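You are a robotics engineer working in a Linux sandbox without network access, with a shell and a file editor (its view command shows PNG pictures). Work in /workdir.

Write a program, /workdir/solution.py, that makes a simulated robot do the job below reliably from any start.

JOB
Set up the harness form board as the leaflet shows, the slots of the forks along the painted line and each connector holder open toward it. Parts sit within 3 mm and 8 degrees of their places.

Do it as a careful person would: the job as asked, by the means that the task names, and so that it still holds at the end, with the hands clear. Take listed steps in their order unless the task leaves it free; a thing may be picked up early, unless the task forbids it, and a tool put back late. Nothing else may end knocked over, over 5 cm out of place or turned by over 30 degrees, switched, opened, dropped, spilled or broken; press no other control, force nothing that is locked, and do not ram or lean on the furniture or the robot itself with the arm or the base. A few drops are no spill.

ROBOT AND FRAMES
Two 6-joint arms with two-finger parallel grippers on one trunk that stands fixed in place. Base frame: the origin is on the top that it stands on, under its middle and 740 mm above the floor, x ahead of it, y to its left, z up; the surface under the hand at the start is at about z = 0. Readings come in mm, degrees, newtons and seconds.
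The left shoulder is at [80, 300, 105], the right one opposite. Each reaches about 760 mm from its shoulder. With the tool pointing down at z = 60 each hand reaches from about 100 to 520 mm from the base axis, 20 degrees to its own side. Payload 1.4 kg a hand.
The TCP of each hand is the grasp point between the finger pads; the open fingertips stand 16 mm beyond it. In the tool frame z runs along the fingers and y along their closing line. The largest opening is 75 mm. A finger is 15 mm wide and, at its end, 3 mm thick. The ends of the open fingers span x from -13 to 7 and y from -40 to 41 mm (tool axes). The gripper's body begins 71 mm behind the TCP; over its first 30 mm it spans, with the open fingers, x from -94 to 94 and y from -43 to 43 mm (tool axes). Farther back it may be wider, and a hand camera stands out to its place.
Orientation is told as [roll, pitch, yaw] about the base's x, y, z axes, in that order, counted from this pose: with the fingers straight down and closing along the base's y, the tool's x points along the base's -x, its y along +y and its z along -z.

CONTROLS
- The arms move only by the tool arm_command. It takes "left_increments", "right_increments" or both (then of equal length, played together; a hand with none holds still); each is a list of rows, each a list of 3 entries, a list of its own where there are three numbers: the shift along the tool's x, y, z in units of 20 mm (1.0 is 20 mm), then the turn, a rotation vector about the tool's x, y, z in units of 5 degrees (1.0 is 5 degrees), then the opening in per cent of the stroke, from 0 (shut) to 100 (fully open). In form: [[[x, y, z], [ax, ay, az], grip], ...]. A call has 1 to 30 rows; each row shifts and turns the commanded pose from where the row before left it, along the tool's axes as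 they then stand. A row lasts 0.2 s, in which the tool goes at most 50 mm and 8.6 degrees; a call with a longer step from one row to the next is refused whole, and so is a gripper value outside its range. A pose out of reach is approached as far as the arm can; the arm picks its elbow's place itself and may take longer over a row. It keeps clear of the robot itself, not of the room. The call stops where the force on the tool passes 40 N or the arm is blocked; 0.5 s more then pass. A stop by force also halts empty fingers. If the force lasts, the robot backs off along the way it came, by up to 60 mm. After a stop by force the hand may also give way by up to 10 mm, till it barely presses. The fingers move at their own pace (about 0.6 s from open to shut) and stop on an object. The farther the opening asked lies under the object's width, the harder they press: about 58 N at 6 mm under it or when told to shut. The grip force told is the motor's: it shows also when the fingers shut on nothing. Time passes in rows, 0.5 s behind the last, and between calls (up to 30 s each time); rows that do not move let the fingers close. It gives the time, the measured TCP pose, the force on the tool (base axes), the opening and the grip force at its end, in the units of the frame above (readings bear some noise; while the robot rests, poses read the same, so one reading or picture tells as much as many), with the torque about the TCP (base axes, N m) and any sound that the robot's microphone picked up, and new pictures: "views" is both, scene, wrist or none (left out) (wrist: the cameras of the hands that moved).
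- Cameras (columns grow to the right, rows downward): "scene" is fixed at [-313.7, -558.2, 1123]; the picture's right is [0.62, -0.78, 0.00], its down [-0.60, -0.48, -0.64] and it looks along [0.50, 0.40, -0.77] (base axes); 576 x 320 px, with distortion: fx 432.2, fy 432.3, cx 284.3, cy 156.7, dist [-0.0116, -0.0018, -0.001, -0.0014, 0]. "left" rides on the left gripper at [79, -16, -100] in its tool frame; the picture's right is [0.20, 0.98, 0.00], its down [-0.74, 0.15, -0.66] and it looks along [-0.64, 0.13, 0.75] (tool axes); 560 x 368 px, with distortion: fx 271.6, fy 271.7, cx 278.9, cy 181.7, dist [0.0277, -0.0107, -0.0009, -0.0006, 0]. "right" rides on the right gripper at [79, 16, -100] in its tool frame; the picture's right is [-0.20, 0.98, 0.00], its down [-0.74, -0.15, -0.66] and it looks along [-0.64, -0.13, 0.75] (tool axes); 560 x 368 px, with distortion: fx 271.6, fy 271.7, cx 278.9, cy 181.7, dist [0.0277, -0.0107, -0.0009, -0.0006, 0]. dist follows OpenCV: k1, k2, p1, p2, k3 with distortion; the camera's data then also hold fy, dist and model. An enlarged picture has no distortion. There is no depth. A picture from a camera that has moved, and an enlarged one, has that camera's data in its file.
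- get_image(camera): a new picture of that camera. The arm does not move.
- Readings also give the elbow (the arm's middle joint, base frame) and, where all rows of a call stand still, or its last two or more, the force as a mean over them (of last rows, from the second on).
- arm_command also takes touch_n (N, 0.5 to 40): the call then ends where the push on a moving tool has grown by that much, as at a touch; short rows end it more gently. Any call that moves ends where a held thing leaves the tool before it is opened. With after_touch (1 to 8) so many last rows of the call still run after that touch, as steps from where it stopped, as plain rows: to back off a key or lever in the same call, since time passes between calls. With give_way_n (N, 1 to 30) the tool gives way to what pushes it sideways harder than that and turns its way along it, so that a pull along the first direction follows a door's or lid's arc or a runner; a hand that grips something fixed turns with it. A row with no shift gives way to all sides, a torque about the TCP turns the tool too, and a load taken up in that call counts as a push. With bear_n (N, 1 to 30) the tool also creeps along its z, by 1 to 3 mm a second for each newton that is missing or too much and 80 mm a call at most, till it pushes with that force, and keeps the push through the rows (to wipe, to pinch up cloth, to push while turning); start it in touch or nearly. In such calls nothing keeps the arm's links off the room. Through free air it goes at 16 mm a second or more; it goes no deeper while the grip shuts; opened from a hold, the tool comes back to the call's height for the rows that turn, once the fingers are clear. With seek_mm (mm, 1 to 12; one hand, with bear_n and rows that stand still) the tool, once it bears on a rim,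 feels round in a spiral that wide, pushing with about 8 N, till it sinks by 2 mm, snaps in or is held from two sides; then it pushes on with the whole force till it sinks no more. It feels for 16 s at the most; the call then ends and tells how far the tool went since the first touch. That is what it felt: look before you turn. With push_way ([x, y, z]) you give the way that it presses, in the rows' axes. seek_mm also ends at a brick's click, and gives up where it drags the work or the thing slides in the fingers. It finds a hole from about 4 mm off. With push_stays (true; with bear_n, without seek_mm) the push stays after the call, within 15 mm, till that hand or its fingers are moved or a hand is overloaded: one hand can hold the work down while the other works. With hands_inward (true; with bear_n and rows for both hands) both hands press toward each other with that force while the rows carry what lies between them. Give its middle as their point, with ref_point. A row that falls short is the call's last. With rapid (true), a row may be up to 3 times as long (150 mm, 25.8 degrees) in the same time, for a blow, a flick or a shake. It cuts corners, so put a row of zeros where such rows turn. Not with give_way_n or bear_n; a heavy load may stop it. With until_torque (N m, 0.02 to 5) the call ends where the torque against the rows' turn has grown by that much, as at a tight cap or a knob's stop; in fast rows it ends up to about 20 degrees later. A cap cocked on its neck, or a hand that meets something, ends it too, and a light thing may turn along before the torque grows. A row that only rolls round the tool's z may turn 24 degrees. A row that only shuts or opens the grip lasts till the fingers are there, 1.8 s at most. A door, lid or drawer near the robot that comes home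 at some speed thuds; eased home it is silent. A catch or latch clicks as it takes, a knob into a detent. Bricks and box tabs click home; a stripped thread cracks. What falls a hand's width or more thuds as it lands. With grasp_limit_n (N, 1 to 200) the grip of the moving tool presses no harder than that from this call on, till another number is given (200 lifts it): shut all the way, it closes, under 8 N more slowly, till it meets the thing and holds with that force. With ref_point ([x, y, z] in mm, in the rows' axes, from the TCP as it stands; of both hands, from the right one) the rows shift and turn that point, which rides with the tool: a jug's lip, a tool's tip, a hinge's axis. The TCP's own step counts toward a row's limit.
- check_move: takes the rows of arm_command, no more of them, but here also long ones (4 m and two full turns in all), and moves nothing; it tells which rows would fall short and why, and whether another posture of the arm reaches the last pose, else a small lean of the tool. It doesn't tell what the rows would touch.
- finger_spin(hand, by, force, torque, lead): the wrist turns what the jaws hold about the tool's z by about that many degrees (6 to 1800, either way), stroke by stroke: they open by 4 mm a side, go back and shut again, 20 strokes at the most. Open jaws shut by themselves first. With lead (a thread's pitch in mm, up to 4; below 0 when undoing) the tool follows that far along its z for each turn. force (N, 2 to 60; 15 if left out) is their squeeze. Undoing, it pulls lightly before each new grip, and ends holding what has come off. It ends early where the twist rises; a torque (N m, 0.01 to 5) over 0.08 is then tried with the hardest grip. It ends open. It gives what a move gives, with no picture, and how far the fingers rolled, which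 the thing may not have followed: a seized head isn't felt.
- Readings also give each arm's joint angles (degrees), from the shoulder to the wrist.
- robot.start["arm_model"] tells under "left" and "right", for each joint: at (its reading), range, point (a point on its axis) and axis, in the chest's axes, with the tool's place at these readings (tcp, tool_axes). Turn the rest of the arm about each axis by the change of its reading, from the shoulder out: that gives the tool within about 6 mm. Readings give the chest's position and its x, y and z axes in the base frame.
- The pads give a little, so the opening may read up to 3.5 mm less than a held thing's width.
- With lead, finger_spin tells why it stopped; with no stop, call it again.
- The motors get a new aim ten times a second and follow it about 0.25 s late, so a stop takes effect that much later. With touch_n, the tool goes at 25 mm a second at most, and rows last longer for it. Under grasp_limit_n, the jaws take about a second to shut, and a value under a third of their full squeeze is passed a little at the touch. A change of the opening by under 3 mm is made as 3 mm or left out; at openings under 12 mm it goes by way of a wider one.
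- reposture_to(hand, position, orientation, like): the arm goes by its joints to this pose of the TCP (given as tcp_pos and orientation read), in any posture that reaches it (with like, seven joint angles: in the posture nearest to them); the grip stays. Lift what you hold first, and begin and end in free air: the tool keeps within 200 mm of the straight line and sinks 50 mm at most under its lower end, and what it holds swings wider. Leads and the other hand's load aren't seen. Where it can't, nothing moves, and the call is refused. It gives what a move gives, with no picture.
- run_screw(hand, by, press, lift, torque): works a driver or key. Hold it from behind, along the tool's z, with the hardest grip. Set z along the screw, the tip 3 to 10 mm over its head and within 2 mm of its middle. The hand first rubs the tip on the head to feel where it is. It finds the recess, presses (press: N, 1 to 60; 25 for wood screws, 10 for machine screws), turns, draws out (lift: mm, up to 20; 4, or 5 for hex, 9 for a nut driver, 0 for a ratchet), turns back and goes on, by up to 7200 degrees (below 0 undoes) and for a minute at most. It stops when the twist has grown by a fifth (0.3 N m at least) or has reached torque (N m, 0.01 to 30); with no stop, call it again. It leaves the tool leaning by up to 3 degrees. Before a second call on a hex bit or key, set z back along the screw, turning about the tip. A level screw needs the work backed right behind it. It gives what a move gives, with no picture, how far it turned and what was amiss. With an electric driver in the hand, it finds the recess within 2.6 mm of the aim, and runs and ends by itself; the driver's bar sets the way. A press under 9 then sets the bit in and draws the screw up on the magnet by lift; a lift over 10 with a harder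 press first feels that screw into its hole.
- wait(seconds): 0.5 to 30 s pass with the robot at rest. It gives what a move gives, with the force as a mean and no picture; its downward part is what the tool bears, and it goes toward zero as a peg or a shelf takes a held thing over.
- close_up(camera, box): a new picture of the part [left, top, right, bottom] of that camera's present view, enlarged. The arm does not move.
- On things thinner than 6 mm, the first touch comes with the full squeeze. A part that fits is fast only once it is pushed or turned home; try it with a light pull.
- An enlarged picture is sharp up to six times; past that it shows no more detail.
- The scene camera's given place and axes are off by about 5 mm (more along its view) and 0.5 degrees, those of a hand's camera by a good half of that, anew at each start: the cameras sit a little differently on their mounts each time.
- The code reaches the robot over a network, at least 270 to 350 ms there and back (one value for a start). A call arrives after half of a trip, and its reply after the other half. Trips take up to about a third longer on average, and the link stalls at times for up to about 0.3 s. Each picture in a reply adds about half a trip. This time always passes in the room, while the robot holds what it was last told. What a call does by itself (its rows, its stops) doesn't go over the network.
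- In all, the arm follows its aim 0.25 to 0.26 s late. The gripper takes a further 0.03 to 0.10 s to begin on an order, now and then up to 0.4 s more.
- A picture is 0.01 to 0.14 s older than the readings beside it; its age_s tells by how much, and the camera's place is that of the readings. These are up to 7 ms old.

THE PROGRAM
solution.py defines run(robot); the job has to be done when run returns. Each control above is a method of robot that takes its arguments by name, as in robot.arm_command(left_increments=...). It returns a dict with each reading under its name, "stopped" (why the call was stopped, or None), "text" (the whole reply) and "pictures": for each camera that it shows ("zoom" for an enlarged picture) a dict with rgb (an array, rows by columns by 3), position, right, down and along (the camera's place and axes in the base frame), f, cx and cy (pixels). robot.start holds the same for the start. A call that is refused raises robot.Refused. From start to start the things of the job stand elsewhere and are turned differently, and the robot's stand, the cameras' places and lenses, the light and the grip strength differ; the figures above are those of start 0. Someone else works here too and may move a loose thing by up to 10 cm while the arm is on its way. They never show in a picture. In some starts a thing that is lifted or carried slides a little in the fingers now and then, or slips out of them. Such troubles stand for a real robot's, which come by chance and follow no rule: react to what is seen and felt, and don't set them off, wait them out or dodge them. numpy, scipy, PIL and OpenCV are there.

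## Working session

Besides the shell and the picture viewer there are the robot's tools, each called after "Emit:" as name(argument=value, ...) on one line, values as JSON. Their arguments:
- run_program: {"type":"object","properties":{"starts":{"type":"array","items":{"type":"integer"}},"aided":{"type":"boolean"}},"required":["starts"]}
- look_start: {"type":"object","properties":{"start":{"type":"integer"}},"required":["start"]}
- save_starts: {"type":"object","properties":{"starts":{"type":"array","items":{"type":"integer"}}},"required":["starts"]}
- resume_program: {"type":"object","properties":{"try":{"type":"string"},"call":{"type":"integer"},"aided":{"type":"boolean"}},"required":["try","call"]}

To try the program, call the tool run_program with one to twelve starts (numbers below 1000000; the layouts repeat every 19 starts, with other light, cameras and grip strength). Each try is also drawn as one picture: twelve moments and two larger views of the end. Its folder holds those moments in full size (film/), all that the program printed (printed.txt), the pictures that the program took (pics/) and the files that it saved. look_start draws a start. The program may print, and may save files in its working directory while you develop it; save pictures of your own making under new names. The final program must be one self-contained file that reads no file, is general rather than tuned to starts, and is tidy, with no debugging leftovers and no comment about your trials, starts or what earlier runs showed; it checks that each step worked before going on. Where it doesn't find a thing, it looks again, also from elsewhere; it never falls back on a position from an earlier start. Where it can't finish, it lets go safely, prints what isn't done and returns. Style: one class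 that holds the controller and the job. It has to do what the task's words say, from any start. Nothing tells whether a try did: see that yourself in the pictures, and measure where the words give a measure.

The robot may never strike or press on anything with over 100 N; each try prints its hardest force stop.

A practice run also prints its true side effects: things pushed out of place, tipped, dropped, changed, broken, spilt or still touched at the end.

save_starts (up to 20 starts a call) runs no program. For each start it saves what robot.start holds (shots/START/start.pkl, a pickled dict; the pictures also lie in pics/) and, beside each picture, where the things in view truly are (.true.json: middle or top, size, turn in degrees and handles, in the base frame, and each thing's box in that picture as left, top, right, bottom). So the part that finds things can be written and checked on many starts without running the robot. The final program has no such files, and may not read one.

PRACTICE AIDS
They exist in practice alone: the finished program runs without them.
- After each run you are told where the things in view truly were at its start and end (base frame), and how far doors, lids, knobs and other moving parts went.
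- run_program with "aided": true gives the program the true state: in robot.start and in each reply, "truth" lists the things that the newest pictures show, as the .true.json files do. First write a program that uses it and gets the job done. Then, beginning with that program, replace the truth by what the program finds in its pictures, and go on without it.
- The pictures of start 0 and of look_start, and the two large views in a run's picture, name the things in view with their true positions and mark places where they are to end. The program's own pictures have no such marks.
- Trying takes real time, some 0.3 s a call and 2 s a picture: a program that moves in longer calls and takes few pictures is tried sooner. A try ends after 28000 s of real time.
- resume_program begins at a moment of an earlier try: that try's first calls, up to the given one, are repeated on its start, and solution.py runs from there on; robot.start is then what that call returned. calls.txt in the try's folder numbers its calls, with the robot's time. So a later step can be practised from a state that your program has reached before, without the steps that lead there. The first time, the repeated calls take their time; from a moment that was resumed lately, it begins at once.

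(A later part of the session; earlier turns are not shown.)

```bash
cd /workdir && cat src/10_head.py src/20_geom.py src/30_vision.py
```

```text
"""Sets up the harness form board: three connector holders, three corner posts, four routing forks.

Lengths are in mm and angles in degrees. The world frame is the board's: its origin lies on the table under the
board's middle, x points away from the robot, y to the left and z up. A part's frame has its origin at the foot of
the peg and z along the peg; a fork's slot runs along x and a holder is open toward +x.
"""
import heapq
from contextlib import contextmanager
from itertools import product
from types import SimpleNamespace as Record

import cv2
import numpy as np
from numpy.linalg import inv, norm
from scipy.ndimage import gaussian_filter
from scipy.optimize import least_squares, linear_sum_assignment
from scipy.spatial import ConvexHull
from scipy.spatial.transform import Rotation

# The leaflet's steps in their order: the parts' colour, their turn on the board, and their holes as (row, column).
STEPS = {"black": (90, [(2, 4)]), "green": (90, [(0, 4)]), "red": (-90, [(1, 0)]),
         "yellow": (0, [(0, 3), (1, 3), (2, 1)]),
         "blue": (90, [(1, 1), (1, 2), (2, 2), (2, 3)])}
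HOLES = list(product(range(3), range(5)))
PAINTED_LINE = [((1, 0), (1, 1)), ((1, 1), (1, 2)), ((1, 2), (1, 3)), ((1, 3), (0, 3)), ((0, 3), (0, 4)),
                ((1, 1), (2, 1)), ((2, 1), (2, 2)), ((2, 2), (2, 3)), ((2, 3), (2, 4))]
KINDS = {"black": "holder", "green": "holder", "red": "holder", "yellow": "post", "blue": "fork"}

BOARD_HALF = (105, 190, 10)
BLOCK_HALF = (95, 48, 11)
BOARD_TOP = 20
TABLE_COLOUR = (1, 0.835, 0.475)
PEG_LENGTH = 15
FINGERTIP = 16
STROKE, NARROW = 75, 13
GAPS = (20, 14, 9)
LIFT, STAND_OFF = 20, 30
LEG_COST = 25
CLEAR_FIT, FAIR_FIT, CLEAR_LEAD = 0.45, 0.8, 0.25
JOINT_RANGE = np.array([[-148, 173], [-88, 118], [2, 175], [-88, 88], [2, 178], [-118, 118]])
PARKED = np.array([0, -30, 85, 80, 90, 0.0])
X, Y, Z = np.eye(3)
# ---------------------------------------------------------------------------------------------------- geometry

def pose(place=(0, 0, 0), turn=(0, 0, 0)):
    """Rigid transforms from places and rotation vectors."""
    place, turn = np.broadcast_arrays(np.asarray(place, float), np.asarray(turn, float))
    T = np.zeros(place.shape[:-1] + (4, 4))
    T[..., :3, :3] = Rotation.from_rotvec(np.radians(turn).reshape(-1, 3)).as_matrix().reshape(place.shape + (3,))
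    T[..., :3, 3] = place
    T[..., 3, 3] = 1
    return T


def spin(axis, angle):
    return pose(turn=np.multiply.outer(angle, axis))


def twist(T):
    """The shift and the rotation vector of transforms, as six numbers each."""
    turn = Rotation.from_matrix(T[..., :3, :3].reshape(-1, 3, 3)).as_rotvec(degrees=True)
    return np.concatenate([T[..., :3, 3], turn.reshape(T.shape[:-2] + (3,))], -1)


def untwist(x):
    return pose(x[..., :3], x[..., 3:])


def apply(T, points):
    """One point or a list of points, moved by each of the transforms."""
    points = np.asarray(points, float)
    if points.ndim == 1:
        return T[..., :3, :3] @ points + T[..., :3, 3]
    return points @ T[..., :3, :3].swapaxes(-1, -2) + T[..., None, :3, 3]


def turned_about(point, turn):
    return pose(point, turn) @ pose(-np.asarray(point))


def unit(v):
    return v / (norm(v, axis=-1, keepdims=True) + 1e-12)


def angle_between(a, b):
    return np.degrees(np.arccos(np.clip((a * b).sum(-1), -1, 1)))


def box(T, half):
    return Record(T=T, inverse=inv(T), half=np.array(half, float))


def box_distance(points, b):
    """Signed distance of points from a box."""
    beyond = np.abs(apply(b.inverse, points)) - b.half
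    return norm(np.maximum(beyond, 0), axis=-1) + np.minimum(beyond.max(-1), 0)


def ray_range(origin, rays, boxes, margin=0):
    """The multiple of each ray at which it enters the first of the boxes."""
    nearest = np.full(rays.shape[:-1], np.inf)
    for b in boxes:
        along = rays @ b.T[:3, :3] + 1e-9
        middle, width = -apply(b.inverse, origin) / along, (b.half + margin) / np.abs(along)
        enter, leave = (middle - width).max(-1), (middle + width).min(-1)
        nearest = np.where((enter < leave) & (leave > 0), np.minimum(nearest, enter), nearest)
    return nearest


def hole_place(hole):
    return np.array([70.0 * (1 - hole[0]), 78.0 * (2 - hole[1]), BOARD_TOP])


def seat(hole, turn):
    """The pose of a part that is home in a hole."""
    return pose(hole_place(hole) - PEG_LENGTH * Z, turn * Z)


SEATS = np.array([seat(hole, turn) for hole in HOLES for turn in (0, 90, 180, 270)])
SPARE_SEATS = np.array([seat(hole, 0) for hole in HOLES if not any(hole in holes for _, holes in STEPS.values())])
GOALS = {colour: [seat(hole, turn) for hole in holes] for colour, (turn, holes) in STEPS.items()}
# The bounds of the work place: the walls ahead and to the left, the station to the right, the table's near edge.
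BOUNDS = [box(pose(middle), half) for middle, half in (
    ((510, 0, 0), (100, 2000, 1000)), ((0, 685, 0), (2000, 100, 1000)), ((-45, -600, 0), (85, 102, 45)),
    ((0, -900, 0), (400, 290, 70)), ((320, -860, 0), (200, 320, 280)), ((-1380, 0, -100), (1000, 2000, 100)))]


# ------------------------------------------------------------------------------------------------------ shapes

def piece(corners, rounding=0.0):
    """A convex solid: the hull of the corners, grown by the rounding."""
    corners = np.array(corners, float)
    planes = np.unique(ConvexHull(corners).equations.round(4), axis=0) - [0, 0, 0, rounding]
    return Record(corners=corners, rounding=rounding, planes=planes)


def cuboid(xs, ys, zs, rounding):
    return piece(list(product(*[(min(s) + rounding, max(s) - rounding) for s in (xs, ys, zs)])), rounding)


def cylinder(radius, zs):
    return piece(np.vstack([apply(spin(Z, np.arange(0, 360, 15)), (radius, 0, z)) for z in zs]))


def part_shape(pieces, half, turns, ups):
    """A part on its peg; turns map it onto itself, ups are the directions that point up when it is at rest."""
    pieces = [piece([*product((-3.5, 3.5), (-3.5, 3.5), [0]), *product((-5, 5), (-5, 5), (2.5, 16))])] + pieces
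    pieces = [piece((p.corners - half[2] * Z) * 0.989 + half[2] * Z, p.rounding) for p in pieces]
    return Record(pieces=pieces, half=half, middle=half[2] * Z, turns=spin(Z, np.array(turns)), ups=np.array(ups),
                  corners=np.vstack([p.corners for p in pieces]),
                  roundings=np.concatenate([[p.rounding] * len(p.corners) for p in pieces]))


SHAPES = {
    "holder": part_shape([cuboid((-16, 16), (-15, 15), (15, 27), 1.1), cuboid((-16, -11.7), (-14, 14), (25, 43), 1.1),
                          *[cuboid((-16, 16), (11.2 * s, 15 * s), (25, 43), 1.1) for s in (-1, 1)]],
                         (16, 15, 21.5), [0], [Z, X, -X, Y, -Y]),
    "post": part_shape([cylinder(11, (15, 18.3)), cylinder(7, (17, 57)), cylinder(10.4, (56.3, 61))],
                       (11, 11, 30.5), [0, 90, 180, 270], [Z, *apply(spin(Z, np.arange(0, 90, 18)), X)]),
    "fork": part_shape([cuboid((-8, 8), (-13, 13), (15, 31), 2),
                        *[cuboid((-6, 6), (7 * s, 13 * s), (27, 61), 1.8) for s in (-1, 1)]],
                       (8, 13, 30.5), [0, 180], [Z, X, Y]),
}

# Sections of a finger in the tool frame: z, its span in x, and its span in y counted from the pad.
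FINGER = np.array([(15.7, -6.9, 5.8, 0, 3), (-11.7, -30.1, 5.8, 0.8, 7.7), (-30.8, -48.2, 5.9, 2.3, 15.5),
                   (-47, -94, 7, 1, 25), (-71, -94, 7, 0, 28)])


def gripper_pieces(opening, sections=len(FINGER)):
    """The fingers in the tool frame, from their tips back over so many sections."""
    pieces = []
    for side in (-1, 1):
        rings = [list(product((x0 + 0.5, x1 - 0.5), side * (opening / 2 + np.array([y0 + 0.5, y1 - 0.5])), [z]))
                 for z, x0, x1, y0, y1 in FINGER[:sections]]
        pieces += [piece(a + b, 0.5) for a, b in zip(rings, rings[1:])]
    return pieces


def gripper_balls(camera):
    """Balls that fill the shut gripper: x, y, z, radius, and the way along y in which each moves as it opens."""
    balls = []
    for side, z in product((-1, 1), (14.5, 8, 1, -7, -16, -27, -40, -57)):
        x0, x1, y0, y1 = [np.interp(-z, -FINGER[:, 0], column) for column in FINGER.T[1:]]
        radius = (y1 - y0) / 2
        balls += [(x, side * (y0 + radius), z, radius, side) for x in np.linspace(x0 + radius, x1 - radius, 3)]
    balls += [(x, y, -80, 12, 0) for x, y in product((-4, -44, -83), (-32, 32))]
    balls += [(-44, 0, z, 34, 0) for z in (-110, -150, -185)]
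    balls += [(*camera + (8, 0, -9), 12, 0), (*camera + (0, 0, -18), 18, 0),
              (50, camera[1], -120, 18, 0), (15, 0, -115, 20, 0)]
    return np.array([(x, y, z, radius + np.clip(-z / 20 - 1, 0, 4), way) for x, y, z, radius, way in balls])


# -------------------------------------------------------------------------------------------------- kinematics

UPPER_ARM, FOREARM, WRIST, ELBOW_BEND = 264.05, 252.24, 74, 13.76
SHOULDER = np.array([20, 0, 105])
TOOL = np.array([44, 0, 166.3])
# Balls that fill the links: number of the link, centre in its frame, radius.
LINK_BALLS = [(1, (0, 0, 200), 42), (2, (0, 0, 0), 60), (2, (-55, 0, 10), 60), (2, (-42, 0, 75), 50),
              (2, (-28, 0, 135), 48), (2, (-13, 0, 195), 45), (3, (0, 0, 0), 42), (3, (-55, 0, 25), 38),
              (3, (-78, 0, 74), 40)]
# Boxes around the mast and the feet of the arms: middle in the robot's base frame, half size.
TRUNK = [((0, 0, 42), (46, 46, 42)), ((-50, 0, 350), (80, 32, 270)), ((60, 300, 10), (38, 101, 10)),
         ((60, -300, 10), (38, 101, 10)), ((64, 300, 72), (50, 48, 72)), ((64, -300, 72), (50, 48, 72))]
# What the robot keeps a hand out of: a box around the arm's foot, and one around the upper arm in that link's frame.
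FOOT_GUARD, UPPER_ARM_GUARD = box(pose(25 * Z), (31, 98, 19)), box(pose(115 * Z), (37, 37, 165))


def link_frames(side, q):
    """The frames of the six links and of the tool, seen from the foot of the arm."""
    q = np.moveaxis(np.asarray(q, float), -1, 0)
    frames = [spin(Z, -side * q[0])]
    for place, axis, angle in ((SHOULDER, Y, q[1]), (UPPER_ARM * Z, Y, q[2] - ELBOW_BEND),
                               (FOREARM * Z, Y, q[3] + ELBOW_BEND), (WRIST * Z, X, side * (90 - q[4])),
                               (0 * Z, Z, -side * q[5])):
        frames.append(frames[-1] @ pose(place, np.multiply.outer(angle, axis)))
    return frames + [frames[-1] @ pose(TOOL)]


def joint_angles(side, T):
    """Joint angles for tool poses seen from the foot of the arm; out of reach the elbow comes out straight."""
    wrist = apply(T, -TOOL)
    heading = np.degrees(np.arctan2(wrist[..., 1], wrist[..., 0]))
    R = spin(Z, -heading) @ T
    pitch = (np.arctan2(R[..., 0, 2], R[..., 2, 2]) + np.pi / 4) % (2 * np.pi) - np.pi / 4
    lean = np.arcsin(np.clip(R[..., 1, 2], -1, 1))
    x, y = [R[..., 0, i] * np.cos(pitch) - R[..., 2, i] * np.sin(pitch) for i in (0, 1)]
    out = norm(wrist[..., :2], axis=-1) - SHOULDER[0] - WRIST * np.sin(pitch)
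    up = wrist[..., 2] - SHOULDER[2] - WRIST * np.cos(pitch)
    bend = np.arccos(np.clip((out ** 2 + up ** 2 - UPPER_ARM ** 2 - FOREARM ** 2) / (2 * UPPER_ARM * FOREARM), -1, 1))
    shoulder = np.degrees(np.arctan2(out, up) - np.arctan2(FOREARM * np.sin(bend), UPPER_ARM + FOREARM * np.cos(bend)))
    elbow = np.degrees(bend) + ELBOW_BEND
    return np.stack([-side * heading, shoulder, elbow, np.degrees(pitch) - shoulder - elbow,
                     90 + side * np.degrees(lean), side * np.degrees(np.arctan2(y, x))], -1)


def joint_margin(q):
    return np.minimum(q - JOINT_RANGE[:, 0], JOINT_RANGE[:, 1] - q).min(-1)


def joint_errors(side, q, errors):
    """How far the joints truly are from their readings: an offset, a change with the angle, and sag."""
    frames = link_frames(side, q)
    weight = apply(frames[6], (-40, 0, -130))
    load = np.zeros(np.shape(q))
    for joint, axis, lever in ((1, 1, 300), (2, 1, 300), (3, 1, 100), (4, 0, 100)):
        moment = np.cross(weight - frames[joint][..., :3, 3], -Z)
        load[..., joint] = (moment * frames[joint][..., :3, axis]).sum(-1) / lever
    return errors[0] + errors[1] * np.sin(np.radians(q - np.array([0, 10, 90, 70, 90, 0]))) + errors[2] * load


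# What to expect of an arm's errors, by rows: joint offsets, their change, sag, an offset of all poses, the camera's.
ERROR_SPREAD = np.array([[3, 3, 3, 4, 3, 3], [0.4] * 6, [0.01, 1, 1, 1, 1, 0.01], [15, 5, 5, 1, 1.5, 0.01], [0.3] * 6])


def foot_pose(side, base):
    """The world pose of an arm's foot; base is the robot's x, y and heading."""
    return pose((*base[:2], 0), base[2] * Z) @ pose((60, 300 * side, 0))


def true_tool(side, q, base, errors):
    """The world pose of the tool for joint readings q."""
    return foot_pose(side, base) @ untwist(errors[3]) @ link_frames(side, q + joint_errors(side, q, errors))[6]


def read_tool(reply, hand):
    """The tool's pose in the robot's base frame, as the motors read it."""
    turn = Rotation.from_euler("xyz", reply[hand + "_orientation"], degrees=True).as_rotvec(degrees=True)
    return pose(reply[hand + "_tcp_pos"], turn) @ spin(Y, 180)
# ------------------------------------------------------------------------------------------------------ vision

def make_view(picture, T):
    """A picture freed of distortion, with its camera's pose."""
    rgb, f = picture["rgb"], picture["f"]
    size = np.array(rgb.shape[1::-1])
    centre = np.array([picture["cx"], picture["cy"]]) - 0.5
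    if "dist" in picture:
        K = np.array([[f, 0, centre[0]], [0, f, centre[1]], [0, 0, 1]])
        maps = cv2.initUndistortRectifyMap(K, np.array(picture["dist"], float), None, K, size, cv2.CV_32FC1)
        rgb = cv2.remap(rgb, *maps, cv2.INTER_CUBIC, borderMode=cv2.BORDER_REPLICATE)
    return Record(rgb=rgb.astype(np.float32), T=T, f=f, centre=centre, size=size)


def pixels(view, points):
    """Pixels of points given in the camera's frame."""
    return view.f * points[..., :2] / np.maximum(points[..., 2:], 1) + view.centre


def rays(view, uv):
    """World directions through pixels, scaled to a depth of one."""
    return np.concatenate([(uv - view.centre) / view.f, np.ones_like(uv[..., :1])], -1) @ view.T[:3, :3].T


def coarse_grid(view):
    return np.stack(np.meshgrid(*[np.arange(1.5, n, 4) for n in view.size]), -1)


def full_size(view, coarse):
    return cv2.resize(coarse.astype(np.float32), view.size, interpolation=cv2.INTER_NEAREST)


def in_picture(view, uv, border=3):
    return ((uv > border) & (uv < view.size - 1 - border)).all(-1)


def sample(image, uv, mode=cv2.INTER_LINEAR):
    if not uv.size:
        return np.zeros(uv.shape[:-1] + image.shape[2:])
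    grid = uv.astype(np.float32).reshape(-1, uv.shape[-2], 2)
    return cv2.remap(image, grid, None, mode, borderMode=cv2.BORDER_REPLICATE).reshape(uv.shape[:-1] + image.shape[2:])


def known_depth(view, uv):
    return sample(view.depth, uv, cv2.INTER_NEAREST)


def log_channels(rgb):
    return np.moveaxis(np.log(cv2.GaussianBlur(rgb, (0, 0), 0.7) + 8), -1, 0)


def tints(rgb):
    """For each colour of interest, how surely each pixel has it, from -1 to 1."""
    r, g, b = log_channels(rgb)
    hue = abs(r - b - 0.15) + 2 * np.maximum(g - r, 0)
    scores = {"blue": np.minimum(b - r - 0.3, 2 * (b - g)) / 0.3,
              "red": (r - g - 0.68) / 0.25,
              "green": np.minimum(g - r - 0.22, g - b) / 0.22,
              "yellow": np.minimum((g - b - 0.84) / 0.2, (0.7 - r + g) / 0.15),
              "black": np.minimum((4.2 - r) / 0.3, (0.35 + 0.6 * np.clip(4 - r, 0, 0.5) - hue) / 0.15),
              "white": np.minimum((b - 4.4) / 0.2, (0.3 - abs(r - b)) / 0.1),
              "wood": np.minimum.reduce([r - g - 0.52 * (g - b) - 0.03, r - g - 0.2, 0.62 - r + g]) / 0.05,
              "table": np.minimum.reduce([0.52 * (g - b) + 0.03 - r + g, g - b - 0.3, 0.85 - g + b, r - g]) / 0.05}
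    return {name: np.clip(score, -1, 1).astype(np.float32) for name, score in scores.items()}


def silhouette(view, pieces, C, margin=0.0):
    """The pixels that pieces cover when they stand at C in the camera's frame."""
    mask = np.zeros(view.size[::-1], np.uint8)
    for p in pieces:
        points = apply(C, p.corners)
        hull = cv2.convexHull((16 * pixels(view, points)).astype(np.int32))
        cv2.fillConvexPoly(mask, hull, 1, shift=4)
        width = int(2 * (p.rounding + margin) * view.f / max(points[:, 2].mean(), 20))
        if width > 1:
            cv2.polylines(mask, [hull], True, 1, width, shift=4)
    return mask


def with_faded_shades(view, colour, T, dark=False):
    """The view, with those shades counted to a colour that show inside a part at T but not around it.

    Glare and shadow take the colour out of a face. With dark, all that is dark close to the part counts as well.
    """
    shape, C = SHAPES[KINDS[colour]], inv(view.T) @ T
    inside, near, around = [silhouette(view, shape.pieces, C, margin) > 0 for margin in (0, 3, 10)]
    r, g, b = log_channels(view.rgb)
    shades = np.ravel_multi_index(np.int32([(g - 2) / 0.15, (r - g + 1) / 0.07, (g - b + 1) / 0.09]), (32,) * 3, "clip")

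    def histogram(mask):
        counts = np.bincount(shades[mask], minlength=32 ** 3).reshape((32,) * 3)
        return gaussian_filter(counts / (mask.sum() + 1), 0.6)

    own, other = histogram(inside & (view.depth > apply(C, shape.middle)[2])), histogram(around & ~near)
    faded = np.clip(np.log((own + 1e-9) / (other + 1e-4)) - 1, -1, 1).astype(np.float32).ravel()[shades]
    if dark and (around > view.gripper).any():
        darkness = np.clip((np.percentile(g[around > view.gripper], 70) - g - 0.4) / 0.1, -1, 1).astype(np.float32)
        faded = np.where(view.gripper, faded, np.maximum(faded, darkness))
    return Record(**{**vars(view), "tints": {colour: np.maximum(view.tints[colour], np.where(near, faded, -1))}})


def outline(view, pieces, C, step=1.5):
    """Points along the outline of pieces that stand at C in the camera's frame, and the outward picture normals."""
    points, normals, owners, hulls = [], [], [], []
    for number, p in enumerate(pieces):
        corners = apply(C, p.corners)
        corners = corners[cv2.convexHull(pixels(view, corners).astype(np.float32), returnPoints=False)[:, 0]]
        corners = np.vstack([corners, corners[:1]])
        uv, scale = pixels(view, corners), view.f / max(corners[:, 2].mean(), 20)
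        sides = np.diff(uv, axis=0)
        lengths, outward = norm(sides, axis=1) + 1e-9, unit(sides[:, ::-1] * (1, -1))
        hulls.append((outward, (outward * uv[:-1]).sum(1) + p.rounding * scale))
        ends = np.cumsum(lengths)
        along = np.arange(step * scale / 2, ends[-1], step * scale)[:400]
        i = np.searchsorted(ends, along)
        found = corners[i + 1] + (corners[i] - corners[i + 1]) * ((ends[i] - along) / lengths[i])[:, None]
        points.append(found + p.rounding * unit(edge_planes(found, outward[i])))
        normals.append(outward[i])
        owners.append(np.full(len(i), number))
    points, normals, owners = np.vstack(points), np.vstack(normals), np.concatenate(owners)
    uv = pixels(view, points)
    outer = np.ones(len(uv), bool)
    for number, (outward, offsets) in enumerate(hulls):
        outer &= (owners == number) | ((uv @ outward.T - offsets).max(1) > -0.3)
    return points[outer], normals[outer]


def edge_planes(points, normals):
    """Normals of the planes that pass through the camera and through edges in its picture."""
    return np.c_[normals, -(normals * points[:, :2]).sum(1) / np.maximum(points[:, 2], 1)]


def board_edges():
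    """Points on the board's rim and on the painted line, each with the direction from dark to light."""
    rectangles = [(BOARD_TOP * Z, BOARD_HALF, -1)]
    for a, b in PAINTED_LINE:
        a, b = hole_place(a), hole_place(b)
        rectangles.append(((a + b) / 2, np.maximum(abs(a - b) / 2 - 8.2, 2), 1))
    points, ways = [], []
    for (middle, half, sense), axis, side in product(rectangles, (0, 1), (-1, 1)):
        across, along = side * np.eye(3)[axis], np.eye(3)[1 - axis]
        span = half[1 - axis] - 1
        for t in np.linspace(-span, span, max(2, int(span / 3))):
            points.append(middle + half[axis] * across + t * along)
            ways.append(sense * across)
    return np.array(points), np.array(ways)


BOARD_EDGES = board_edges()


def find_edges(image, uv, normals, reach):
    """The shift along each normal to the clearest rise of a grey image or change of a colour one, and its size."""
    shifts = np.arange(-reach - 2.0, reach + 3)
    line = uv[:, None] + shifts[:, None] * normals[:, None]
    profile = sum(sample(image, line + s * normals[:, None, ::-1] * (1, -1)) for s in (-1, 0, 1)) / 3
    rise = profile[:, 2:] - profile[:, :-2]
    if rise.ndim == 3:
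        rise = norm(rise, axis=2)
    before, at, after = rise[:, :-2], rise[:, 1:-1], rise[:, 2:]
    best = np.argmax(at * (at >= before) * (at >= after) * np.exp(-0.5 * (shifts[2:-2] / reach) ** 2), 1)
    before, at, after = [a[np.arange(len(uv)), best] for a in (before, at, after)]
    return shifts[2:-2][best] + np.clip((after - before) / np.maximum(4 * at - 2 * (before + after), 1e-6), -1, 1), at


def align(view, T, match, reaches, frame, spread):
    """Moves a model from T until its edges lie on the picture's.

    match(C, reach) gives edge points in the camera's frame, their picture normals, the shift to the edge found and
    whether one was found. The move is held back by spread, its expected size along and about the axes of frame.
    """
    F = inv(view.T) @ frame
    in_frame = inv(frame) @ T
    prior = np.diag(1 / np.square(spread, dtype=float))
    move = np.eye(4)
    for reach in reaches:
        points, normals, shifts, found = match(F @ move @ in_frame, reach)
        goals = (pixels(view, points) * normals).sum(1) + shifts
        model = apply(inv(F @ move), points)
        for scale in np.maximum(reach * np.array([0.5, 0.3, 0.2, 0.15]), 0.6):
            moved = apply(move, model)
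            points = apply(F, moved)
            misses = goals - (pixels(view, points) * normals).sum(1)
            pull = edge_planes(points, normals) * view.f / np.maximum(points[:, 2:], 1) @ F[:3, :3]
            J = np.c_[pull, np.radians(np.cross(moved, pull))]
            weights = found / (1 + (misses / scale) ** 2) ** 2 / (2 * scale) ** 2
            information = J.T @ (J * weights[:, None])
            move = untwist(np.linalg.solve(information + prior, J.T @ (weights * misses) - prior @ twist(move))) @ move
    hits = found & (abs(misses) < 0.3 * reaches[-1])
    return Record(T=frame @ move @ in_frame, hits=hits.sum(), share=hits.sum() / max(len(hits), 1),
                  information=information)


def outline_matcher(view, pieces, colour):
    """A matcher for align: the outline of pieces against the border of a colour."""
    paling = -view.tints[colour]

    def match(C, reach):
        points, normals = outline(view, pieces, C)
        shown = visible(view, points)
        if colour == "black":
            shown &= sample(view.gripper, pixels(view, points)) == 0
        points, normals = points[shown], normals[shown]
        uv = pixels(view, points)
        shifts, rise = find_edges(paling, uv, normals, reach)
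        if reach <= 5:
            shifts += find_edges(view.rgb, uv + shifts[:, None] * normals, normals, 3)[0]
        return points, normals, shifts, rise > 0.25
    return match


def board_matcher(view):
    """A matcher for align: the board's rim and painted line."""
    blue = np.ascontiguousarray(view.rgb[..., 2])

    def match(C, reach):
        points, ways = apply(C, BOARD_EDGES[0]), BOARD_EDGES[1] @ C[:3, :3].T
        uv = pixels(view, points)
        shown = (points[:, 2] > 20) & in_picture(view, uv) & (sample(view.gripper, uv) == 0)
        points, ways, uv = points[shown], ways[shown], uv[shown]
        planes = np.cross(points, np.cross(C[:3, 2], ways))
        normals = unit(planes[:, :2]) * np.sign((planes * ways).sum(1))[:, None]
        shifts, rise = find_edges(blue, uv, normals, reach)
        return points, normals, shifts, rise > 10
    return match


def visible(view, points):
    """Whether points in the camera's frame are in the picture and in front of everything known."""
    uv = pixels(view, points)
    return (points[..., 2] > 20) & in_picture(view, uv) & (known_depth(view, uv) > points[..., 2] - 4)


def faces_hit(pieces, origin, directions):
    """For rays in the pieces' frame, a number for the face that each one hits (0 for none), and its range."""
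    nearest, faces = np.full(len(directions), np.inf), np.zeros(len(directions), int)
    for p in pieces:
        facing = directions @ p.planes[:, :3].T + 1e-12
        reach = -(p.planes[:, :3] @ origin + p.planes[:, 3]) / facing
        entries = np.where(facing < 0, reach, -np.inf)
        enter = entries.max(1)
        hit = (enter < np.where(facing > 0, reach, np.inf).min(1)) & (enter < nearest)
        nearest[hit] = enter[hit]
        names = (np.round(p.planes * (2, 2, 2, 0.5)) @ (1, 5, 25, 125)).astype(int)
        faces[hit] = names[entries[hit].argmax(1)]
    return faces, nearest


def gripper_depth(view, mount, opening):
    """The pixels that the gripper covers in a view of its camera, and its depth there."""
    pieces = gripper_pieces(opening) + [cuboid((-94, 7), (-43, 43), (-88, -65), 0)]
    ways = rays(view, coarse_grid(view)) @ (view.T @ inv(mount))[:3, :3]
    depth = faces_hit(pieces, mount[:3, 3], ways.reshape(-1, 3))[1].reshape(ways.shape[:2])
    return silhouette(view, pieces, inv(mount), 1), full_size(view, np.minimum(depth, 2000))


def misfit(view, colour, T):
    """How badly a part at T explains the picture: by the area of its colour, and by the shading of its faces."""
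    shape = SHAPES[KINDS[colour]]
    corners = apply(inv(view.T) @ T, shape.corners)
    scale = view.f / max(corners[:, 2].min(), 20)
    low, high = pixels(view, corners).min(0) - 8 * scale, pixels(view, corners).max(0) + 8 * scale
    uv = np.stack(np.meshgrid(*np.linspace(low, high, 64).T), -1).reshape(-1, 2)
    faces, depth = faces_hit(shape.pieces, apply(inv(T), view.T[:3, 3]), rays(view, uv) @ T[:3, :3])
    depth = np.where(faces != 0, depth, corners[:, 2].mean())
    tint = sample(view.tints[colour], uv) * in_picture(view, uv)
    shown = in_picture(view, uv) & (known_depth(view, uv) > depth)
    cover = cv2.blur((faces != 0).reshape(64, 64).astype(float), (3, 3)).ravel()
    inside, outside = (cover > 0.99) & shown, (cover < 0.01) & (sample(view.clutter, uv) == 0)
    lit = inside & (tint > 0.3)
    if lit.sum() < max(0.15 * (cover > 0.99).sum(), 20):
        return 1.0, 1.0
    wrong = np.maximum(-tint, 0)[inside].sum() + np.maximum(tint, 0)[outside].sum()
    shade = np.log(sample(view.rgb, uv[lit]).max(1) + 8)
    return min(wrong / inside.sum(), 1.0), unevenness(faces[lit], shade)


def unevenness(faces, shade):
    """The share of the pixels' differences in shade that is left within the faces."""
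    face = np.unique(faces, return_inverse=True)[1]
    even = (np.bincount(face, shade) / np.bincount(face))[face]
    return (np.mean((shade - even) ** 2) + 1e-3) / (shade.var() + 1e-3)
```

```bash
cd /workdir && cat src/40_parts.py src/45_grips.py
```

```text
# ------------------------------------------------------------------------------------------- the pose of a part

def shortest_turn(a, b):
    """Rotation vectors that take the directions a to b."""
    return unit(np.cross(a, b) + 1e-9 * X) * angle_between(a, b)[..., None]


def attitudes(shape, leaning):
    """Turns that a part may have: at rest on a level top, or leaning in any way."""
    ups = shape.ups
    if leaning:
        rolls = np.arange(0, 360 / len(shape.turns), 22.5)
        ups = np.array([(spin(Z, roll) @ spin(Y, tilt))[:3, 2] for roll in rolls for tilt in range(22, 160, 22)])
    headings = spin(Z, np.arange(0, 360, 20 if leaning else 12))
    return (headings[:, None] @ pose(turn=shortest_turn(ups, Z))).reshape(-1, 4, 4)


def gap_under(shape, T, supports):
    """How far parts at T are from touching the nearest of the supports."""
    corners = apply(T, shape.corners)
    return np.min([(box_distance(corners, b) - shape.roundings).min(-1) for b in supports], 0)


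def levelled(shape, T):
    """The nearest pose in which the part is at rest on a level top, and the angle to it."""
    ups = np.vstack([shape.ups, -shape.ups]) @ T[:3, :3].T
    if shape is SHAPES["post"]:
        ups = np.array([T[:3, 2], -T[:3, 2], unit(Z - T[2, 2] * T[:3, 2])])
    turn = shortest_turn(ups[np.argmax(ups[:, 2])], Z)
    return turned_about(apply(T, shape.middle), turn) @ T, norm(turn)


def rough_poses(view, colour, place, supports, leaning):
    """The poses near a place whose silhouettes cover the colour best."""
    shape, eye = SHAPES[KINDS[colour]], view.T[:3, 3]
    turns = attitudes(shape, leaning) @ pose(-shape.middle)
    heights = -(apply(turns, shape.corners)[..., 2] - shape.roundings).min(1)

    def resting(ways):
        low, high = [pose(eye + ways * ((heights + top - eye[2]) / ways[..., 2])[:, None]) @ turns
                     for top in (0, BOARD_TOP)]
        return np.where((gap_under(shape, low, supports) < -9)[:, None, None], high, low)

    seen = apply(inv(view.T), place)
    shrink = 0.75 * seen[2] / view.f
    middle = pixels(view, seen)
    small = Record(f=view.f * shrink, centre=(view.centre - middle) * shrink + 30, size=np.array([61, 61]))
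    uv = middle + np.stack(np.meshgrid(*[np.arange(-48, 49)] * 2), -1) / shrink
    tint = sample(cv2.blur(view.tints[colour], (3, 3)), uv) * in_picture(view, uv)
    tint *= (known_depth(view, uv) > seen[2]) * np.where((sample(view.clutter, uv) > 0) & (tint > 0), 0.3, 1)
    scores, shifts = [], []
    for C in inv(view.T) @ resting(place - eye):
        template = silhouette(small, shape.pieces, C).astype(np.float32)
        _, score, _, shift = cv2.minMaxLoc(cv2.matchTemplate(tint, template, cv2.TM_CCORR))
        scores.append(score)
        shifts.append(shift)
    return resting(rays(view, middle + (np.array(shifts) - 18) / shrink))[np.argsort(scores)[::-1]]


def pose_difference(shape, A, B):
    """The shift and the least turn between poses of a part."""
    shift = norm(apply(A, shape.middle) - apply(B, shape.middle), axis=-1)
    return shift, np.min([norm(twist(inv(A) @ B @ turn)[..., 3:], axis=-1) for turn in shape.turns], 0)


def refined(view, colour, T, spread, frame=None, reaches=(16, 11, 8, 5, 4, 4)):
    """A part's pose fitted to a picture, with the doubt that is left."""
    shape = SHAPES[KINDS[colour]]
    frame = pose(apply(T, shape.middle)) if frame is None else frame
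    fit = align(view, T, outline_matcher(view, shape.pieces, colour), reaches, frame, spread)
    area, shading = misfit(view, colour, fit.T)
    return Record(T=fit.T, view=view, doubt=4 * area + (1 - fit.share) + 0.4 * shading)


def alike(shape, A, B):
    shift, turn = pose_difference(shape, A, B)
    return (shift < 12) & (turn < 15)


def peg_turned(view, T, earlier):
    """A post's pose, turned about its axis till its square peg fits the picture; if that is hidden, as earlier."""
    shape, step = SHAPES["post"], 0.3
    grid = np.array(list(product(*[np.arange(-11, 11, step)] * 2, [0])))
    uv = pixels(view, apply(inv(view.T) @ T, 7 * Z) + grid)
    eye, ways = apply(inv(T), view.T[:3, 3]), rays(view, uv) @ T[:3, :3]
    front = np.minimum(faces_hit([cylinder(11.2, (15, 19))] + shape.pieces[2:], eye, ways)[1], sample(view.depth, uv))
    shown = in_picture(view, uv) & (faces_hit([cylinder(7.3, (0, 16))], eye, ways)[1] < front)
    tint, shade = sample(view.tints["yellow"], uv[shown]), np.log(sample(view.rgb, uv[shown])[:, 0] + 8)
    turns = spin(Z, np.arange(-44, 46, 2))
    costs = 0.02 * pose_difference(shape, T @ turns, earlier)[1]
    lit = tint > 0
    for i, R in enumerate(turns[:, :3, :3] if lit.sum() > 10 else ()):
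        faces = faces_hit(shape.pieces[:1], eye @ R, ways[shown] @ R)[0]
        costs[i] += step ** 2 * (0.3 * lit.sum() * unevenness(faces[lit], shade[lit]) - tint[faces != 0].sum())
    return T @ turns[np.argmin(costs)]


def likeliest(part, fits):
    """The best of the fits, with its lead over all unlike ones; the lead that the part's last pose had counts on."""
    poses = np.array([fit.T for fit in fits])
    doubts = np.array([fit.doubt for fit in fits]) - part.lead * alike(part.shape, poses, part.T)
    best = fits[np.argmin(doubts)]
    rivals = doubts[~alike(part.shape, poses, best.T)]
    best.lead = np.min(rivals - doubts.min(), initial=min(CLEAR_LEAD, FAIR_FIT - best.doubt))
    if KINDS[part.colour] == "post":
        best.T = peg_turned(best.view, best.T, part.T)
    return best


def identify(view, part, place, supports):
    """The likeliest pose of a part that shows near a place."""
    shape, fits = part.shape, []

    def consider(T, picture=view):
        fit = refined(picture, part.colour, T, [4, 4, 4, 6, 6, 8])
        gap = gap_under(shape, fit.T, supports) / (1.5 + 0.01 * norm(place - view.T[:3, 3]))
        fit.doubt += min(0.1 * gap ** 2, 1) * (not in_hole(fit.T)) + 0.1 * min(levelled(shape, fit.T)[1] / 10, 1) ** 2
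        fit.doubt += 0.15 * (fit.T[2, 2] < -0.9)
        fits.append(fit)
        fits.sort(key=lambda f: f.doubt)

    def quarter_turns(T):
        return T @ spin(Z, np.arange(4) * 90 / len(shape.turns))

    seats = SEATS[norm(apply(SEATS, shape.middle) - place, axis=1) < 25]
    for T in [part.T, *seats[:4 // len(shape.turns)]]:
        consider(T)
    for leaning, count in ((False, 10), (True, 30)):
        tried = []
        for T in rough_poses(view, part.colour, place, supports, leaning):
            if not tried or pose_difference(shape, np.array(tried), T)[1].min() > 15:
                tried.append(T)
                consider(T)
            if len(tried) == count:
                break
        for T in [*quarter_turns(fits[0].T), *quarter_turns(fits[0].T @ turned_about(shape.middle, 180 * X))]:
            consider(T)
        for guess in (fits[0].T, part.T) if fits[0].doubt > CLEAR_FIT else ():
            faded = with_faded_shades(view, part.colour, guess)
            for T in quarter_turns(guess):
                consider(T, faded)
        if fits[0].doubt < CLEAR_FIT:
            break
    return likeliest(part, fits)


def in_hole(T):
    """Whether the peg of a part at T is well inside one of the board's holes."""
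    return T[2, 2] > 0.98 and norm((SEATS[:, :3, 3] + 2 * Z - T[:3, 3]) / (5, 5, 8), axis=1).min() < 1


def seat_near(shape, T):
    """The seat in which a part seen at T is home, or None."""
    shift, turn = pose_difference(shape, SEATS, T)
    best = np.argmin(shift + turn / 10)
    return SEATS[best] if shift[best] < 4.5 and T[2, 2] > 0.99 else None


def at_rest(shape, T, eye, supports):
    """A pose seen from eye, put right by what bears the part: a hole or a level top."""
    level, angle = levelled(shape, T)
    if seat_near(shape, T) is not None:
        return seat_near(shape, T)
    T = level if angle < 4 else T
    way = unit(apply(T, shape.middle) - eye)
    return pose(way * np.clip(gap_under(shape, T, supports) / abs(way[2]), -4, 4)) @ T


def held_pose(view, part, tool):
    """The likeliest pose of a part in the fingers, between which it may have slid or turned."""
    kind, expected = KINDS[part.colour], tool @ part.in_hand
    frame = tool @ spin(Y, np.degrees(np.arctan2(part.in_hand[0, 2], part.in_hand[2, 2])))
    spread = [1, 0.4, 1, 1.2, 2, 8] if kind == "post" else [1, 0.3, 1, 0.3, 1.2, 0.3]
    fits = []

    def consider(guess, picture=view):
        for T in guess @ spin(Z, np.arange(0, 360, 90 if kind == "holder" else 360)):
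            fit = refined(picture, part.colour, T, spread, frame)
            shift = pose_difference(part.shape, fit.T, expected)[0]
            fit.doubt += 0.01 * (shift + angle_between(fit.T[:3, 2], expected[:3, 2]))
            fits.append(fit)
        fits.sort(key=lambda f: f.doubt)

    consider(expected, with_faded_shades(view, part.colour, expected, dark=True))
    consider(expected, with_faded_shades(view, part.colour, expected))
    for slips in ([], product((-6, 0, 6), (0, 7), (-18, 0, 18))):
        for x, z, lean in slips:
            consider(tool @ pose((x, 0, z), lean * Y) @ part.in_hand)
        consider(fits[0].T, with_faded_shades(view, part.colour, fits[0].T))
        nearer = pose(4 * unit(view.T[:3, 3] - tool[:3, 3])) @ fits[0].T
        consider(nearer, with_faded_shades(view, part.colour, nearer))
        if fits[0].doubt < CLEAR_FIT:
            break
    return likeliest(part, fits)
# ------------------------------------------------------------------------------------------------------- grips

# For each kind of part: turns of the closing line about the part's axis, heights on that axis at which the pads
# may pinch, the range of the tool's lean from that axis, the width between the pads, and a cost for a poorer hold.
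GRIPS = {
    "holder": [((0, 180), (33,), (-180, 170), 30, 0), ((90, 270), (23, 27), (-180, 170), 32, 12)],
    "fork": [((0, 180), (28, 42), (-180, 170), 26, 0), ((90, 270), (26,), (-180, 170), 16, 4)],
    "post": [(range(0, 360, 30), (58,), (-65, 50), 20.8, 0), (range(0, 360, 30), (33,), (40, 50), 14, 0),
             ((0, 180), (39,), (60, 70), 14, 0), ((0, 180), (45,), (80, 110), 14, 0),
             ((0, 180), (29,), (-110, -90), 14, 0), (range(0, 360, 30), (41,), (-140, -130), 14, 0)],
}
# Leans at which the camera sees a held part from its end or cannot see a post's peg, and costs for them.
BLIND_LEANS = {"holder": ((10, 25, 50, 65), (0, 8, 8, 0)), "fork": ((5, 25, 50, 65), (0, 15, 15, 0)),
               "post": ((-20, -10, 0, 10, 100, 120), (0, 4, 25, 120, 120, 0))}


def grips(part):
    """The ways to hold a part: the tool's poses in the part's frame, the widths between the pads, and costs."""
    up = part.T[2, :3]
    level = np.degrees(np.arctan2(up[1], up[0])) if KINDS[part.colour] == "post" and abs(up[2]) < 0.95 else 0
    turn, height, lean, depth, width, cost = np.transpose([
        (turn + level, height, lean, depth, width, cost)
        for turns, heights, leans, width, cost in GRIPS[KINDS[part.colour]]
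        for turn, height, lean, depth in product(turns, heights, range(leans[0], leans[1] + 1, 5), (1.5, 5, 11))])
    tools = (pose(np.outer(height, Z), np.outer(turn, Z)) @ spin(Y, lean + 180) @ pose(np.outer(depth - FINGERTIP, Z)))
    return tools, width, cost + 0.8 * (11 - depth)


def blind_costs(part, tools):
    """Costs for aiming the part at a hole when it is held in these ways."""
    return np.interp(np.degrees(np.arctan2(tools[:, 2, 0], -tools[:, 2, 2])), *BLIND_LEANS[KINDS[part.colour]])


def cheapest_legs(costs, finals):
    """The cheapest chain of up to four legs from spot 0 to one of the spots 1 to finals.

    costs[spot, arm, grip] is the price of taking or leaving the part there. Gives the sum and (arm, grip, spot) legs.
    """
    flat = costs.reshape(len(costs), -1)
    left = np.full(len(flat), np.inf)
    left[1:finals + 1] = 0
    for _ in range(4):
        left = np.minimum(left, (flat + (flat + left[:, None]).min(0)).min(1))
    legs, spot = [], 0
    while 0 < left[spot] < np.inf:
        way = np.argmin(flat[spot] + (flat + left[:, None]).min(0))
        spot = np.argmin(flat[:, way] + left)
        legs.append((*np.unravel_index(way, costs.shape[1:]), spot))
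    return left[0], legs
```

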